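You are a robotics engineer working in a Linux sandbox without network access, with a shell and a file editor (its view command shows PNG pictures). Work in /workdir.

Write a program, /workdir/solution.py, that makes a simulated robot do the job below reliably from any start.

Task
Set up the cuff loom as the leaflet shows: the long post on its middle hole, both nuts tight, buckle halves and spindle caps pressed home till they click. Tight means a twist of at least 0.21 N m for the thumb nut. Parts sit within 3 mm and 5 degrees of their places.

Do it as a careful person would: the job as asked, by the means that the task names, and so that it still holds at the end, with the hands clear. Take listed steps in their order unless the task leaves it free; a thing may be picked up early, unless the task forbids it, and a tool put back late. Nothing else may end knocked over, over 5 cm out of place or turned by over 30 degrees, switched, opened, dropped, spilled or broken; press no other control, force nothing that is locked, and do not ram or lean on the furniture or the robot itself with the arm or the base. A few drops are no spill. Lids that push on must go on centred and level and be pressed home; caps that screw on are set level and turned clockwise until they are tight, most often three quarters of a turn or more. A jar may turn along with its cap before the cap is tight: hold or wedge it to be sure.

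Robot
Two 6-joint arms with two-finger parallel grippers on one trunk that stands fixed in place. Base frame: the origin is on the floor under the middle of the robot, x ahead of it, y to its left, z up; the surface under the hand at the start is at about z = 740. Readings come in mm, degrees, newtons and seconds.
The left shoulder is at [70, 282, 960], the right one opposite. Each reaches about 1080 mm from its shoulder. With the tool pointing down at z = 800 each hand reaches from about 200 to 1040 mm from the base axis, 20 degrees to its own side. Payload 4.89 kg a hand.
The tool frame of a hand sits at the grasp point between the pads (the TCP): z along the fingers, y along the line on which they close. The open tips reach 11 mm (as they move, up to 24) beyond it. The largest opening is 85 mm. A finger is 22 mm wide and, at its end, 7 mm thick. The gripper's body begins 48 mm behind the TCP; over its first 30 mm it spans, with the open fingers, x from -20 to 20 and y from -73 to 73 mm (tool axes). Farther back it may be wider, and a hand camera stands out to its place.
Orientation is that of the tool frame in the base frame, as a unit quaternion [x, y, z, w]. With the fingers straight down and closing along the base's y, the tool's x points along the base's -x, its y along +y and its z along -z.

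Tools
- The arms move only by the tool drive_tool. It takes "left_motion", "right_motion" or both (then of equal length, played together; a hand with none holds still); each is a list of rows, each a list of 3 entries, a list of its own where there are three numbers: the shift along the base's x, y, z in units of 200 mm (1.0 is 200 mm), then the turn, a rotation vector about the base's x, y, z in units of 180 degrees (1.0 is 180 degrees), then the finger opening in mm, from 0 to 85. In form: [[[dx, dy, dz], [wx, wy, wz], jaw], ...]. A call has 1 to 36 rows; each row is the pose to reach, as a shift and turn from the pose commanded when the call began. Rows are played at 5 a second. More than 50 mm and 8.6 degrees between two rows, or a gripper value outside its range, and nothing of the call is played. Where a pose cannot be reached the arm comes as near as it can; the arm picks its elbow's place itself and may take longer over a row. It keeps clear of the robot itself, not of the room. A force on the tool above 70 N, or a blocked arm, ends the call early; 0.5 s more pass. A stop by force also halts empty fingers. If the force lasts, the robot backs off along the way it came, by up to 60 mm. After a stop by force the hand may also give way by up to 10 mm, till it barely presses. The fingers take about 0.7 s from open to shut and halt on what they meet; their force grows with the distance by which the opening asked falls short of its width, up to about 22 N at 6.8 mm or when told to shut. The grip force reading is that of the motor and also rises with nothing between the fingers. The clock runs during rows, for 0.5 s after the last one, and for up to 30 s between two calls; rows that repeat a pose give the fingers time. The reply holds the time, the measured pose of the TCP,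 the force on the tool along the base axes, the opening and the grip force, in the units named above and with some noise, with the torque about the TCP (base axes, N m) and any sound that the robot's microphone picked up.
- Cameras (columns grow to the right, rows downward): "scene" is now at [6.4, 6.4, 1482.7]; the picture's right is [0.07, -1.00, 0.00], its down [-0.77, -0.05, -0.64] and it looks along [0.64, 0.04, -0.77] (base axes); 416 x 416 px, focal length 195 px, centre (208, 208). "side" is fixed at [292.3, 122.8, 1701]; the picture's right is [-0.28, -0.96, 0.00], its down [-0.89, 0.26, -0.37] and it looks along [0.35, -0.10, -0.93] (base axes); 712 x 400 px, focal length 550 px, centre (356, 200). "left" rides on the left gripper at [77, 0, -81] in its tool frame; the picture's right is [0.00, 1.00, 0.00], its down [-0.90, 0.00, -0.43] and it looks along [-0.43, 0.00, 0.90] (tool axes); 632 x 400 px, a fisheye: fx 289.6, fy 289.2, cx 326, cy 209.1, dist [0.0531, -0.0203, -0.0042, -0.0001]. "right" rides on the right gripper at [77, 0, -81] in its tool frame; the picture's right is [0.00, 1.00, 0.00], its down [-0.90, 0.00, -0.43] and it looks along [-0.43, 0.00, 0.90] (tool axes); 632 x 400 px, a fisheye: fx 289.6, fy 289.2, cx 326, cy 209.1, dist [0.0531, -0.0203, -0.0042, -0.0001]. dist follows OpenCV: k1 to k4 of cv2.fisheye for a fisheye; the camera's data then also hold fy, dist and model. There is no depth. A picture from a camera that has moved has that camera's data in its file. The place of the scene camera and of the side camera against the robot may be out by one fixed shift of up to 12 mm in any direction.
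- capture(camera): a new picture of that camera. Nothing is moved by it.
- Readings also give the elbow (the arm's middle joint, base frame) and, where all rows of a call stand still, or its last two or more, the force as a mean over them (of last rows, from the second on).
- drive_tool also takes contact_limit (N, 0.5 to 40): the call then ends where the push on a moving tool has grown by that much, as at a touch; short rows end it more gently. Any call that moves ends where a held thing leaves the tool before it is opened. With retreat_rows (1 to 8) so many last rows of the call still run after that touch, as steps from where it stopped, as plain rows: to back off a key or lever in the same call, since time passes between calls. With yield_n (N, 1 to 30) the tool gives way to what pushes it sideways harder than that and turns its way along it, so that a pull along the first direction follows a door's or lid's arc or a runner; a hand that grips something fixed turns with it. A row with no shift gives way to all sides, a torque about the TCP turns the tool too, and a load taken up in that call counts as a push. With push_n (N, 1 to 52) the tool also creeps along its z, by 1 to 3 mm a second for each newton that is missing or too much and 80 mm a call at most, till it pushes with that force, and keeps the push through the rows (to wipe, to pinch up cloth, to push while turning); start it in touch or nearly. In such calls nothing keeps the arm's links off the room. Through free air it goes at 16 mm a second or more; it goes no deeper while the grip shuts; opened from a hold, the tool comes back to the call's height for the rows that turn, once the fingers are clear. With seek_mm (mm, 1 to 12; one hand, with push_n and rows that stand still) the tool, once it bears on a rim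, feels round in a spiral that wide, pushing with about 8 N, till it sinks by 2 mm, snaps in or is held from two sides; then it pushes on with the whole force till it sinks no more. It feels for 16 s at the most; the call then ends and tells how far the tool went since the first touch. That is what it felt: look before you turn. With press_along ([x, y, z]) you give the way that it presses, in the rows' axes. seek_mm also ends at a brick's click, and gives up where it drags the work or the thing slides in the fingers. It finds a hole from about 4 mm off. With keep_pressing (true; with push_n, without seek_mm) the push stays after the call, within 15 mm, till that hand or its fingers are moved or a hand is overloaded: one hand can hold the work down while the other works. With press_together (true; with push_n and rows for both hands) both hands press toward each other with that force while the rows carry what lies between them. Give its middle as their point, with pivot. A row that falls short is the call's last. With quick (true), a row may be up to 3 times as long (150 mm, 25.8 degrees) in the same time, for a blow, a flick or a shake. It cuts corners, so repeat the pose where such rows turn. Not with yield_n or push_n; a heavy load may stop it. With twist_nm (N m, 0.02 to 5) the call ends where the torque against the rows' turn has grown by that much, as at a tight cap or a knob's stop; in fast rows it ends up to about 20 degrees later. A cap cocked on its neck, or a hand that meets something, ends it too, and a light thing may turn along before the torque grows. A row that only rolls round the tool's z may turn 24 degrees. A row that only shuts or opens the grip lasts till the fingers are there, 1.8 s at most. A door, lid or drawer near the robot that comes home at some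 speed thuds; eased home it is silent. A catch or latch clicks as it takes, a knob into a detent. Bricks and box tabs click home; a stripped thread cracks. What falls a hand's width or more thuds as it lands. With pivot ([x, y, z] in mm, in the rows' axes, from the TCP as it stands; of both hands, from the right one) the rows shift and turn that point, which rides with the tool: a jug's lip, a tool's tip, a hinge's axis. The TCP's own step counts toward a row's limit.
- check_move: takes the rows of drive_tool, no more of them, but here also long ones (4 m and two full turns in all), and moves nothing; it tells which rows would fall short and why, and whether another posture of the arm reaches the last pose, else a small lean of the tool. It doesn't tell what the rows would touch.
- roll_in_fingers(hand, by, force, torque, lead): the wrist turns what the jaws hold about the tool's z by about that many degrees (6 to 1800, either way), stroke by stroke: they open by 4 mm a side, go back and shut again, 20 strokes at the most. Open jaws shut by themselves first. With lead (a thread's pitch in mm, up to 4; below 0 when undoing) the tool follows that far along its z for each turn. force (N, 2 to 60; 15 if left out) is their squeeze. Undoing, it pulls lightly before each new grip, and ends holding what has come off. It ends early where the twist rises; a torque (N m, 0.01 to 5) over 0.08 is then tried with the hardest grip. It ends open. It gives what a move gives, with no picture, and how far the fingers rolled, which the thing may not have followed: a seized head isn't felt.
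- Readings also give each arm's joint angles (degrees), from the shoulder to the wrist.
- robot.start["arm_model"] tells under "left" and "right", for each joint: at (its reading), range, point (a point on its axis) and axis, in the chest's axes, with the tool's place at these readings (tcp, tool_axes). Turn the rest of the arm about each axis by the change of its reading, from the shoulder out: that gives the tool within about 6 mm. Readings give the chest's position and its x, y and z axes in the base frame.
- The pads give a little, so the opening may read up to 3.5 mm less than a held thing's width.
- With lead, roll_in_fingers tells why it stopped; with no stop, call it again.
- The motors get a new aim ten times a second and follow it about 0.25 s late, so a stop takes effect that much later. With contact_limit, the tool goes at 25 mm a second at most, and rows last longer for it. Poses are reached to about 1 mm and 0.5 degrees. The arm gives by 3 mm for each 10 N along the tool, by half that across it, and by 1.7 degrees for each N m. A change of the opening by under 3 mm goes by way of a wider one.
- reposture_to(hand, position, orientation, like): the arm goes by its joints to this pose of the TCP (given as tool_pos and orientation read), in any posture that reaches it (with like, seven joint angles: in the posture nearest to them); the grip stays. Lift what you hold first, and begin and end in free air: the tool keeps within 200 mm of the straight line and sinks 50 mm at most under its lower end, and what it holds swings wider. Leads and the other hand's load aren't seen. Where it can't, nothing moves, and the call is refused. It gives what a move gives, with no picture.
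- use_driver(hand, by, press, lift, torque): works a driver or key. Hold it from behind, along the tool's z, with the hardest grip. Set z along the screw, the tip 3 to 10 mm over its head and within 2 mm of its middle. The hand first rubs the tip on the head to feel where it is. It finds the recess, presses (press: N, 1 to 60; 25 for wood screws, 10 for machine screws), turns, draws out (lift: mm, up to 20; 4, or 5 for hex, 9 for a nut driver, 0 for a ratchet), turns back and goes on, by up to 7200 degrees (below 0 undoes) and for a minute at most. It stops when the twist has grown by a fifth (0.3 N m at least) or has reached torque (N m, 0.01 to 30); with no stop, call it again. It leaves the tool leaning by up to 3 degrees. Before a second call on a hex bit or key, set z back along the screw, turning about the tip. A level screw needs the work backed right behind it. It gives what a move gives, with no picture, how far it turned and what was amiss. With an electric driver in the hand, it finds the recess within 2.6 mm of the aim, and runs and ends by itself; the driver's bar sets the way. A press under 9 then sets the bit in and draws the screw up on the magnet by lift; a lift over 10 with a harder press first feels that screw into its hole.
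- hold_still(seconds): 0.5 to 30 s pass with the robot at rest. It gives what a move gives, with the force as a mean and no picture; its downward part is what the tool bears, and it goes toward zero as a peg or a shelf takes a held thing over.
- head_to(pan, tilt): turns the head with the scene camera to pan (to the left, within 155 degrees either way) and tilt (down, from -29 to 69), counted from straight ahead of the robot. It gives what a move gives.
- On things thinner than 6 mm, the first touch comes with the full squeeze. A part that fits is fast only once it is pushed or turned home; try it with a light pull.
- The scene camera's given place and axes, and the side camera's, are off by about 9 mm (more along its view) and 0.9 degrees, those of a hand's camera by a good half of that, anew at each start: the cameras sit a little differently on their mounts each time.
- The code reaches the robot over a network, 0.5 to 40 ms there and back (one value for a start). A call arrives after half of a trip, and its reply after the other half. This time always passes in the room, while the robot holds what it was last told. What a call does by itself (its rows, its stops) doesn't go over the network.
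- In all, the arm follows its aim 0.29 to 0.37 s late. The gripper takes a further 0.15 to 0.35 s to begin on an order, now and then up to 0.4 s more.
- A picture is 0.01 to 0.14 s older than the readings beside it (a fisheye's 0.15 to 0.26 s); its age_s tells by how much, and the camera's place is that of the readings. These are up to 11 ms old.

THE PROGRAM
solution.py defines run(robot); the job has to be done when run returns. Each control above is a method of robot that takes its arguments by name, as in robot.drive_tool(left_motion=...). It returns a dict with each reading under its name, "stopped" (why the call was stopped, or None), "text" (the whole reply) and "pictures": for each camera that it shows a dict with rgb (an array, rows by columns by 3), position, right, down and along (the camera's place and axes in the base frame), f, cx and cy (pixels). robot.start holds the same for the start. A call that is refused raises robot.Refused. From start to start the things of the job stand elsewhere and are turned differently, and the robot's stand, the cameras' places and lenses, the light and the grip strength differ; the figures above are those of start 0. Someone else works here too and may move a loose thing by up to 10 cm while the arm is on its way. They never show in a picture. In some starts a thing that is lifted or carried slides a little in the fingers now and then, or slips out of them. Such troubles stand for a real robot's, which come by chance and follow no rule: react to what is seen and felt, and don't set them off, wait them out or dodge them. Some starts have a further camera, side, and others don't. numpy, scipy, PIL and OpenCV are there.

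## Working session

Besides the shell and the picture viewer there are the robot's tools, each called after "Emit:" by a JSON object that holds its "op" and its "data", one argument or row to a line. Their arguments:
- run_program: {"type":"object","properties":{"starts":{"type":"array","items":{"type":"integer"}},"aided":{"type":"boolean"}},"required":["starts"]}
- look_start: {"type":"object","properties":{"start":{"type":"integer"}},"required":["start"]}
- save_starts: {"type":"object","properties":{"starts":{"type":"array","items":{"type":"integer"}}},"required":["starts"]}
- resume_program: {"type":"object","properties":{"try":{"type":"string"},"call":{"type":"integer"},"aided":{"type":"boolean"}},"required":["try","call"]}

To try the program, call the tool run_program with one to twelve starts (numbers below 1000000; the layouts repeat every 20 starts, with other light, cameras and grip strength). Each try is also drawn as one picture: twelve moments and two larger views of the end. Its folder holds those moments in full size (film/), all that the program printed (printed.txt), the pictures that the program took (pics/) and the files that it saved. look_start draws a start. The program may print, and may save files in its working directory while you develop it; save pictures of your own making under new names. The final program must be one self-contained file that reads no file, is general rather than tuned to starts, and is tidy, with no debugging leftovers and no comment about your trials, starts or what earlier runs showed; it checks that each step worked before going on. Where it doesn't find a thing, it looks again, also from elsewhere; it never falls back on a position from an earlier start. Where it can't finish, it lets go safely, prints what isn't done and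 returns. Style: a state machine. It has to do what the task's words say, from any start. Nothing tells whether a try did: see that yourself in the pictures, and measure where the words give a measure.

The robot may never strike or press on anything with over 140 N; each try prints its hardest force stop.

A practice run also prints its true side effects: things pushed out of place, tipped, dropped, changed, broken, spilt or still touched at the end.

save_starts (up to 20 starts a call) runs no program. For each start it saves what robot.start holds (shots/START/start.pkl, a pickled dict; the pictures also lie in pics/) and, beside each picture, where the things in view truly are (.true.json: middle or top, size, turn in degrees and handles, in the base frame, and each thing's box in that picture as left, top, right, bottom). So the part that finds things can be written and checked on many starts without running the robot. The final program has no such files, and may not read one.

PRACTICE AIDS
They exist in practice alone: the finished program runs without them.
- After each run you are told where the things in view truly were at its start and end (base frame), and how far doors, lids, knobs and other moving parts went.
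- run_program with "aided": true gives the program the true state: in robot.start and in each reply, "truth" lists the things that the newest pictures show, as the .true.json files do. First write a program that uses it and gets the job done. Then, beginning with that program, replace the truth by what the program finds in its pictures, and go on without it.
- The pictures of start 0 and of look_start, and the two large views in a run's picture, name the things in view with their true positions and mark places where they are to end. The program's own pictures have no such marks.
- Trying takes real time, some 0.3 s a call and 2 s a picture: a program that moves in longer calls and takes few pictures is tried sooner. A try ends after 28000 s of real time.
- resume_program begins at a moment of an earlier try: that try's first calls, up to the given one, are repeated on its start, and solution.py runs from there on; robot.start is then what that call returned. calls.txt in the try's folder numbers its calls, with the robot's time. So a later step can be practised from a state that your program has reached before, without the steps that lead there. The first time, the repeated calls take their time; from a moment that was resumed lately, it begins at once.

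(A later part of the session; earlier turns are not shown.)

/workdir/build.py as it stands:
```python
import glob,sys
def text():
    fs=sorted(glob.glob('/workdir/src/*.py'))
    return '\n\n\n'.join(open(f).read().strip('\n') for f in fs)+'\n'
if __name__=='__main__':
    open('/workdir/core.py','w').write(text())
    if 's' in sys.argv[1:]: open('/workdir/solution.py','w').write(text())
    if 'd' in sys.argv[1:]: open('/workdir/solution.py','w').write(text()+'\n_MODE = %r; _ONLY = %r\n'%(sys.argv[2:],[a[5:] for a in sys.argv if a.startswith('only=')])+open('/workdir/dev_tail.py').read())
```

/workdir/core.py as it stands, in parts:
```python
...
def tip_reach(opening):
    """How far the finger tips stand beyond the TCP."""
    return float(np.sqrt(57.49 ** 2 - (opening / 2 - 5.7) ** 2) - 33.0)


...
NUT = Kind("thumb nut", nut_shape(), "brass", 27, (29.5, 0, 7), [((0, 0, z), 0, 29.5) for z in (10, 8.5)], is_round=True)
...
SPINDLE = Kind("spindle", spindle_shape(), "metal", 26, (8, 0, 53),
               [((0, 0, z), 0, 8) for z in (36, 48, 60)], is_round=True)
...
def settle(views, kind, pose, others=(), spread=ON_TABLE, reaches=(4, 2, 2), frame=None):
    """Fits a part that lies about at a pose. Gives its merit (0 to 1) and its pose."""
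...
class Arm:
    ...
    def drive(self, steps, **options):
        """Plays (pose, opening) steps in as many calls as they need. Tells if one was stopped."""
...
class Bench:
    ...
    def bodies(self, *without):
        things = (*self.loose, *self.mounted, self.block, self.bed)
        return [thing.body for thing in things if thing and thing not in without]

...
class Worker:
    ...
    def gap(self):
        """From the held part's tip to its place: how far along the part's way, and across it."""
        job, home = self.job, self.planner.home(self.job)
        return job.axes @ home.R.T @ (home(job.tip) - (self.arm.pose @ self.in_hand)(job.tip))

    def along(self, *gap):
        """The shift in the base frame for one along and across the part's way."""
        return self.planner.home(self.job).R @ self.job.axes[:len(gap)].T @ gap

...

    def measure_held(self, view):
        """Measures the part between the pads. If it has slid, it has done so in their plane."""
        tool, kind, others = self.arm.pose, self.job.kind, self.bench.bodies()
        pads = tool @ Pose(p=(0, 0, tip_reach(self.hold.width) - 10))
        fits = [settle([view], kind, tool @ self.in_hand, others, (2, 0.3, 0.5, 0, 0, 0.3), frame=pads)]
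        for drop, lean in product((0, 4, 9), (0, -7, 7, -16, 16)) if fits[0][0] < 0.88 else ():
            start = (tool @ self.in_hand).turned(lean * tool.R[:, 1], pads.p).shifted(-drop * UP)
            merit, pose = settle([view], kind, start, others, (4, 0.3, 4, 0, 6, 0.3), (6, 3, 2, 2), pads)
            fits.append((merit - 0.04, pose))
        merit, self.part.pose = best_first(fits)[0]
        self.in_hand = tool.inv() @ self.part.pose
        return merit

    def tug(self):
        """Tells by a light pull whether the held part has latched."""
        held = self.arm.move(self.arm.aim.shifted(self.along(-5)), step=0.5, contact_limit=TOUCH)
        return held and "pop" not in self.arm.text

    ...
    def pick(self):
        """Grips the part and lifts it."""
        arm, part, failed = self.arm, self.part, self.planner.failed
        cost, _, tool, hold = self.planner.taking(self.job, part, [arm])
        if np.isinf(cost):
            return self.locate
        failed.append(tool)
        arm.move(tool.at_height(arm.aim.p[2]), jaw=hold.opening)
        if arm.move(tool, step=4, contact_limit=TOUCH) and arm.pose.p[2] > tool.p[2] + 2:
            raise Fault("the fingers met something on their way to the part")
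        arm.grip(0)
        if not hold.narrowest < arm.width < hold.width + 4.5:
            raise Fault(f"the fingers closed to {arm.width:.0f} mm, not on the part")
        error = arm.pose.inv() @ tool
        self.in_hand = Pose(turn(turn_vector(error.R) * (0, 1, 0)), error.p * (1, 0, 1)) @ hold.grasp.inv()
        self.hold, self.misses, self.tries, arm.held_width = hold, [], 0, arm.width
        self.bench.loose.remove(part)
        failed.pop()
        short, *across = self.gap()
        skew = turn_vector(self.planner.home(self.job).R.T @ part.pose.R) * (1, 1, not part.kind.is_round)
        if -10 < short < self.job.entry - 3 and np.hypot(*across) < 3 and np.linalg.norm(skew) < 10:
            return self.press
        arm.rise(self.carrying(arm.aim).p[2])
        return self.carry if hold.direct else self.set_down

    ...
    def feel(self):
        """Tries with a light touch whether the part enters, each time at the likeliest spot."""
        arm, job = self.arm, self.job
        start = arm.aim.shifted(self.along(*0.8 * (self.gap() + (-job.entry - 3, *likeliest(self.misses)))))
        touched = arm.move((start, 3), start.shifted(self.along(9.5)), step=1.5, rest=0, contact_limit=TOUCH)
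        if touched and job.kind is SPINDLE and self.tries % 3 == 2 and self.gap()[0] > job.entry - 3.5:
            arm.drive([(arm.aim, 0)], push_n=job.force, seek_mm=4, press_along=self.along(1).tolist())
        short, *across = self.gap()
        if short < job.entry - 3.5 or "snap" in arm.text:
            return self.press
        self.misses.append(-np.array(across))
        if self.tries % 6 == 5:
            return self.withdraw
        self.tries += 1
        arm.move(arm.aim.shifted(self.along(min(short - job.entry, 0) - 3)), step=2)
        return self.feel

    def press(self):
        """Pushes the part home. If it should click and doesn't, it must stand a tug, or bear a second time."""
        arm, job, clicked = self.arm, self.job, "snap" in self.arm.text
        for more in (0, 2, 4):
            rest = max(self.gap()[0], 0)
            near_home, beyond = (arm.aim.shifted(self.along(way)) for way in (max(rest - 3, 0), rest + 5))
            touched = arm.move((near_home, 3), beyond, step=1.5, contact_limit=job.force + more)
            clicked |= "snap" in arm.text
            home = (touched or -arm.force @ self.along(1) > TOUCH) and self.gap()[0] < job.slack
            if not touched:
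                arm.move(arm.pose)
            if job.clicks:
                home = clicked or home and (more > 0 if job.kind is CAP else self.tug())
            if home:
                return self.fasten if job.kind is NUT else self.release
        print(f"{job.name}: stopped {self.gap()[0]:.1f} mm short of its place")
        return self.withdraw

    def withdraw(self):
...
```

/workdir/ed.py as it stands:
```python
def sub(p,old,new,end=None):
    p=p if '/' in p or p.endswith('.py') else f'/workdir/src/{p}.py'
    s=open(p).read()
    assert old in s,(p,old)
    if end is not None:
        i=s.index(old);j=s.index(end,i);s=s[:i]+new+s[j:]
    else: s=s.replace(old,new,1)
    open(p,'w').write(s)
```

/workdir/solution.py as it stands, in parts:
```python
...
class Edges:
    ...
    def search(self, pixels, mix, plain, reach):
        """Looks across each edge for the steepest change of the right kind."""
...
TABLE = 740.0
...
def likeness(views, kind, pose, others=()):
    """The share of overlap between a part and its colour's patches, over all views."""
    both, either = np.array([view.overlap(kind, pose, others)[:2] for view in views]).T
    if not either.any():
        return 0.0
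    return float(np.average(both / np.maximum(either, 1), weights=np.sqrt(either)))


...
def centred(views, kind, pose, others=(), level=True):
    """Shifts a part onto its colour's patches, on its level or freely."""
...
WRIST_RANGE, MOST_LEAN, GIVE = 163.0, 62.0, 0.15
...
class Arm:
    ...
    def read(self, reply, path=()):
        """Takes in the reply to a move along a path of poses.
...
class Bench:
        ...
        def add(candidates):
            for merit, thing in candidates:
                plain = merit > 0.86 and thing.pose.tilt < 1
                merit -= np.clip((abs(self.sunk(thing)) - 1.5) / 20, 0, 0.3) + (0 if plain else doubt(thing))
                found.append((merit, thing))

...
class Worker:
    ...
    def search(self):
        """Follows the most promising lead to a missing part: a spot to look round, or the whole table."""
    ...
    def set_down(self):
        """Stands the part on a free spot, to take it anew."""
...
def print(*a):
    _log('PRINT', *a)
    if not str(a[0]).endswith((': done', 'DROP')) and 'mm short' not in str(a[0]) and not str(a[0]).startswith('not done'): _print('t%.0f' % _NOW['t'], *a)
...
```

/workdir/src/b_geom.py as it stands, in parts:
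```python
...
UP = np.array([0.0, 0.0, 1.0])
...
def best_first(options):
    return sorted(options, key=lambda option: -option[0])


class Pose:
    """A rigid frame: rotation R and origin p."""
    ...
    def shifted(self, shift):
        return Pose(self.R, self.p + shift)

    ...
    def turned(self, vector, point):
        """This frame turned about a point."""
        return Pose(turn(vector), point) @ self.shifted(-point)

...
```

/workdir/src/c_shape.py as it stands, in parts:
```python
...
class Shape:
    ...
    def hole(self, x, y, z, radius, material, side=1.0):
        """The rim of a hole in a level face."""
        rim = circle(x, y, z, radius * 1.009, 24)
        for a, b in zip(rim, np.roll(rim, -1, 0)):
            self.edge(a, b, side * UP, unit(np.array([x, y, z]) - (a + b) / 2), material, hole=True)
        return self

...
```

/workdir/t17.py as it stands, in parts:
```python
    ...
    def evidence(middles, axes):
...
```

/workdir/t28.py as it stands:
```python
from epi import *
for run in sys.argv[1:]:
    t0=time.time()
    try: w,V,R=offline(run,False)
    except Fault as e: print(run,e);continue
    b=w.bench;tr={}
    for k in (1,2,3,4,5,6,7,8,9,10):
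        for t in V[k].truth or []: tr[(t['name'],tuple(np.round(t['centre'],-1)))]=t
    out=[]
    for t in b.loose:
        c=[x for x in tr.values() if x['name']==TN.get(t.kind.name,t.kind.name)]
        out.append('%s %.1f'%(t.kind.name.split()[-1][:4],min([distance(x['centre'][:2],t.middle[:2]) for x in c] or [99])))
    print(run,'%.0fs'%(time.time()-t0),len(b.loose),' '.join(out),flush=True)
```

View /workdir/tmp/a.png

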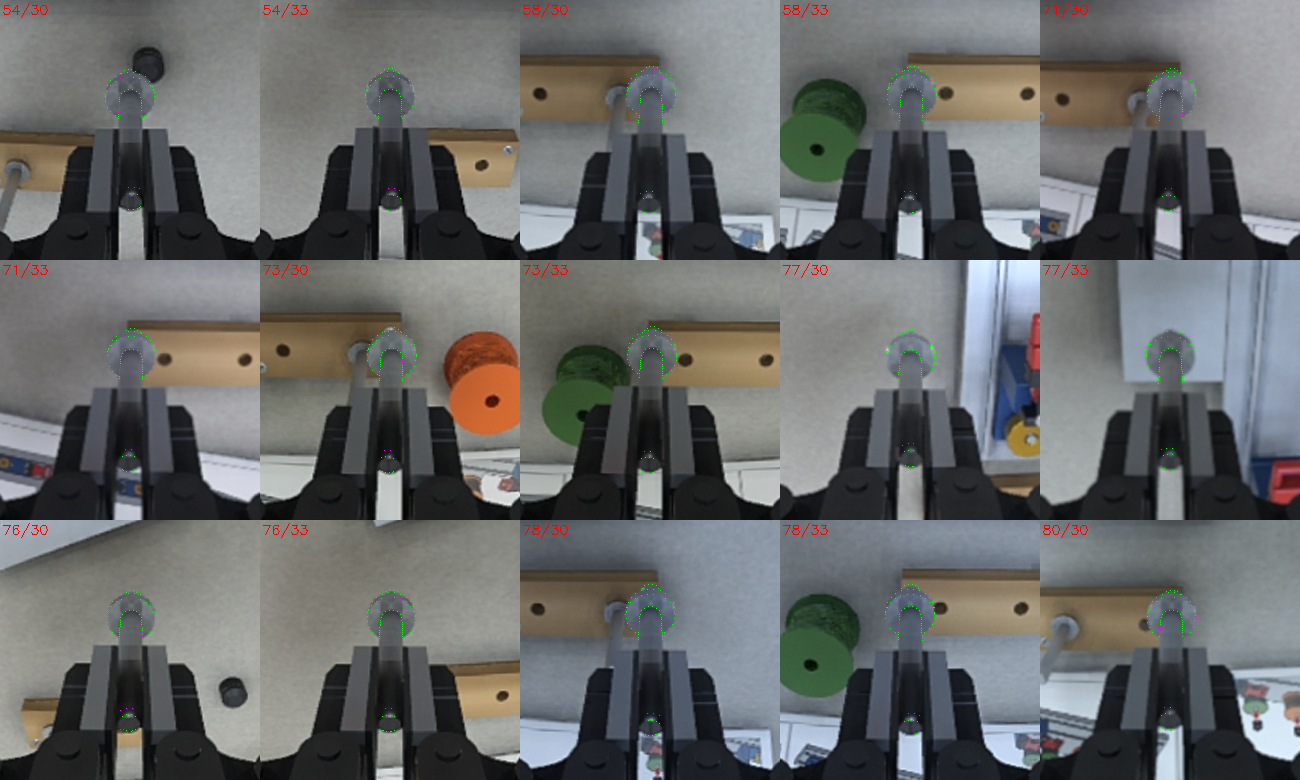

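```bash
cd /workdir && cp -r src src_025 && python3 - <<'E'
from ed import sub
sub('i_work','''    def measure_held(self, view):''','''    def measure_held(self, view):
        """Measures the part between the pads. If it has slid, it has done so in their plane.

        A spindle shows so little of itself that it is taken to have slid only on strong evidence.
        """
        tool, kind, others = self.arm.pose, self.job.kind, self.bench.bodies()
        pads = tool @ Pose(p=(0, 0, tip_reach(self.hold.width) - 10))
        enough, handicap = (0.62, 0.1) if kind is SPINDLE and not self.tries else (0.88, 0.04)
        fits = [settle([view], kind, tool @ self.in_hand, others, (2, 0.3, 0.5, 0, 0, 0.3), frame=pads)]
        for drop, lean in product((0, -4, 4, 9), (0, -7, 7, -16, 16)) if fits[0][0] < enough else ():
            start = (tool @ self.in_hand).turned(lean * tool.R[:, 1], pads.p).shifted(-drop * UP)
            merit, pose = settle([view], kind, start, others, (4, 0.3, 4, 0, 6, 0.3), (6, 3, 2, 2), pads)
            fits.append((merit - handicap, pose))
''',end='''        merit, self.part.pose = best_first(fits)[0]''')
sub('i_work','''        if touched and job.kind is SPINDLE and self.tries''','''        if touched and job.kind is SPINDLE and (self.tries % 3 == 2 or self.gap()[0] < job.entry - 3.5):
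            self.seek()
''',end='''        short, *across = self.gap()
        if short < job.entry - 3.5''')
sub('i_work','''            if home:
                return self.fasten if job.kind is NUT else self.release
''','''            if home:
                return self.fasten if job.kind is NUT else self.release
            if job.kind is SPINDLE and not more and self.gap()[0] > job.slack:
                self.seek()
''')
sub('i_work','''    def tug(self):''','''    def seek(self):
        """Lets the held part feel round for its hole."""
        self.arm.drive([(self.arm.aim, 0)], push_n=self.job.force, seek_mm=4, press_along=self.along(1).tolist())

    def tug(self):''')
E
python3 build.py; cat runs/02[0-5]*/log.txt | grep -A1 "seek_mm" | grep -v "^--" | sed -e 's/.*press_along[^|]*|//' -e 's/ *land.*gap/ gap/' | paste - - | cut -c1-220 | head -30
```

```text
 the right tool went since the first touch: [3.1, 0.0, -11.1] | stopped in row 1 (right hand): it sank and bears again, or is held from two sides; the commanded pose is now the measured one	STATE press spindle of the ora
 the left tool went since the first touch: [3.3, 0.1, -14.5] | stopped in row 1 (left hand): it sank and bears again, or is held from two sides; the commanded pose is now the measured one	STATE press spindle of the orang
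 the left tool went since the first touch: [0.5, -4.7, -13.5] | stopped in row 1 (left hand): it sank and bears again, or is held from two sides; the commanded pose is now the measured one	STATE press spindle of the gree
 the right tool went since the first touch: [2.6, -1.2, -13.8] | stopped in row 1 (right hand): it sank and bears again, or is held from two sides; the commanded pose is now the measured one	STATE press spindle of the gr
 the right tool went since the first touch: [2.2, 2.0, -11.7] | stopped in row 1 (right hand): it sank and bears again, or is held from two sides; the commanded pose is now the measured one	STATE press spindle of the gre
```

```bash
cd /workdir && python3 build.py s && awk 'length>120{print FILENAME":"FNR": "length": "$0}' solution.py; python3 - <<'E'
import ast,re,collections
s=open('solution.py').read();t=ast.parse(s)
words=collections.Counter(re.findall(r'[A-Za-z_]\w*',s))
names=set()
for n in ast.walk(t):
    if isinstance(n,(ast.FunctionDef,ast.ClassDef)): names.add(n.name)
    elif isinstance(n,ast.Name) and isinstance(n.ctx,ast.Store): names.add(n.id)
    elif isinstance(n,ast.Attribute) and isinstance(n.ctx,ast.Store): names.add(n.attr)
    elif isinstance(n,ast.arg): names.add(n.arg)
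print('once:',[n for n in names if words[n]==1])
for f in ast.walk(t):
    if isinstance(f,ast.FunctionDef):
        st={n.id for n in ast.walk(f) if isinstance(n,ast.Name) and isinstance(n.ctx,ast.Store)}|{a.arg for a in f.args.args}
        ld={n.id for n in ast.walk(f) if isinstance(n,ast.Name) and isinstance(n.ctx,ast.Load)}
        if st-ld-{'_'}: print(f.name,st-ld-{'_'})
la={n.attr for n in ast.walk(t) if isinstance(n,ast.Attribute) and isinstance(n.ctx,ast.Load)}
print('attrs never read',{n.attr for n in ast.walk(t) if isinstance(n,ast.Attribute) and isinstance(n.ctx,ast.Store)}-la)
E
wc solution.py; grep -n -i -E "start [0-9]|trial|debug|earlier|TODO|open\(" solution.py | head; sed -n '/^class Worker/,/# Helpers/p' solution.py
```

```text
solution.py:479: 121: NUT = Kind("thumb nut", nut_shape(), "brass", 27, (29.5, 0, 7), [((0, 0, z), 0, 29.5) for z in (10, 8.5)], is_round=True)
solution.py:1860: 121:             stroke = [(pose, narrow) for pose in rolls + rolls[-1:]] + [(pose, wide) for pose in rolls[::-1] + rolls[:1]]
once: ['__call__', '__matmul__']
sample {'self'}
pick_out {'self'}
attrs never read set()
 1933 11762 98319 solution.py
890:            trial = centred(views, kind, pose.turned(angle * axis, pose(kind.shape.middle)), others, level=False)
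891:            alike, pose = best_first([(alike, pose), (likeness(views, kind, trial, others), trial)])[0]
class Worker:
    """Each state is a method that returns the next one. A Fault leads to `recover`."""

    def __init__(self, robot):
        self.robot, self.arms = robot, [Arm(robot, "left"), Arm(robot, "right")]
        self.bench, self.jobs = Bench(self.arms), leaflet()
        self.planner, self.arm = Planner(self.bench), self.arms[0]
        self.first_views = [arm.view(robot.start) for arm in self.arms]
        self.job = self.part = self.hold = self.in_hand = None
        self.hints, self.leads, self.searched, self.sweeps, self.misses = [], [], [], [], []
        self.faults = self.tries = 0

    def run(self):
        state = self.survey
        while state and self.faults < MOST_FAULTS + 4:
            try:
                state = state()
            except (Fault, self.robot.Refused) as fault:
                print(f"{self.job.name if self.job else 'survey'}: {fault}")
                self.faults += 1
                state = self.recover
        for job in self.jobs:
            if not job.thing:
                print(f"not done: {job.name}")

    # Helpers.
```

```bash
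cd /workdir && python3 - <<'E'
from ed import sub
sub('c_shape4',''' for z in (10, 8.5)], is_round=True)''',''' for z in (10, 8.5)],
           is_round=True)''')
sub('i_work','''            stroke = [(pose, narrow) for pose in rolls + rolls[-1:]] + [(pose, wide) for pose in rolls[::-1] + rolls[:1]]
''','''            stroke = [(pose, narrow) for pose in rolls + rolls[-1:]]
            stroke += [(pose, wide) for pose in rolls[::-1] + rolls[:1]]
''')
sub('d_view3','''            trial = centred(''','''            turned = centred(''')
sub('d_view3','''(likeness(views, kind, trial, others), trial)''','''(likeness(views, kind, turned, others), turned)''')
sub('i_work','''    """Each state is a method that returns the next one. A Fault leads to `recover`."""
''','''    """Each state is a method that returns the next one.

    survey -> choose -> locate -> pick -> carry -> aim -> approach -> feel -> press -> (fasten)
           -> release -> check -> choose ... -> finish

    A part that doesn't enter goes by withdraw back to carry, and one that is held badly goes to
    set_down. A Fault in any state leads to recover, and from there to set_down or search.
    """
''')
sub('i_work','''            except (Fault, self.robot.Refused) as fault:''','''            except (Fault, self.robot.Refused, ValueError, cv2.error) as fault:''')
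sub('g_jobs','''TOUCH, SWING, PITCH''','''TOUCH = 4.0  # The push that counts as a touch.
SWING, PITCH = 45.0, 1.25  # Half a stroke on a nut, and its thread.
SNUG, TIGHT, TIGHTEST = 0.12, 0.245, 0.32  # Twists on a nut (N m): seated, least accepted, first asked.
DETOUR = 20.0  # The cost of setting a part down to take it anew.
MOST_TRIES, MOST_FAULTS = 24, 14  # For one grip, and for one job.
PATIENCE = 2700.0  # The time (s) after which a missing part is given up.
''',end='''

class Job''')
sub('e_arm','''WRIST_RANGE, MOST_LEAN, GIVE = 163.0, 62.0, 0.15
''','''WRIST_RANGE, MOST_LEAN = 163.0, 62.0
GIVE = 0.15  # How far the arm gives for each newton across the tool; along it, twice as far.
''')
sub('d_view4','''CLEAR, BLOCKED = 840.0, 60.0
''','''CLEAR = TABLE + 100  # A height above the loom and all its parts.
BLOCKED = 60.0  # The cost of a pose at which the hand would touch something.
''')
sub('d_view3','''ON_TABLE, ANYHOW = (10, 10, 0, 0, 0, 10), (5, 5, 5, 6, 6, 6)
LIGHT_AND_TINT = np.float32([[1 / 3, -2], [1 / 3, 0], [1 / 3, 2]])
''','''LIGHT_AND_TINT = np.float32([[1 / 3, -2], [1 / 3, 0], [1 / 3, 2]])
# How far a fit may shift and turn a part, and the attitudes (rotation vectors) in which one may rest.
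ON_TABLE, ANYHOW = (10, 10, 0, 0, 0, 10), (5, 5, 5, 6, 6, 6)
''')
sub('d_view','''MOUNT = Pose(''','''# The nominal place of a hand's camera in the tool frame, and by how much it may be off.
MOUNT = Pose(''')
E
python3 build.py s && awk 'length>120' solution.py; python3 -c "import solution" && sed -n '/- the leaflet/,/^class Job/p' solution.py && python3 t28.py 2>&1 | tail -5
```

```text
# ----------------------------------------------------------------------------- the leaflet

TOUCH = 4.0  # The push that counts as a touch.
SWING, PITCH = 45.0, 1.25  # Half a stroke on a nut, and its thread.
SNUG, TIGHT, TIGHTEST = 0.12, 0.245, 0.32  # Twists on a nut (N m): seated, least accepted, first asked.
DETOUR = 20.0  # The cost of setting a part down to take it anew.
MOST_TRIES, MOST_FAULTS = 24, 14  # For one grip, and for one job.
PATIENCE = 2700.0  # The time (s) after which a missing part is given up.


class Job:
```

```bash
cd /workdir && cp solution.py solution_026.py && rm -rf src_026 && cp -r src src_026
```

```text
(no output)
```

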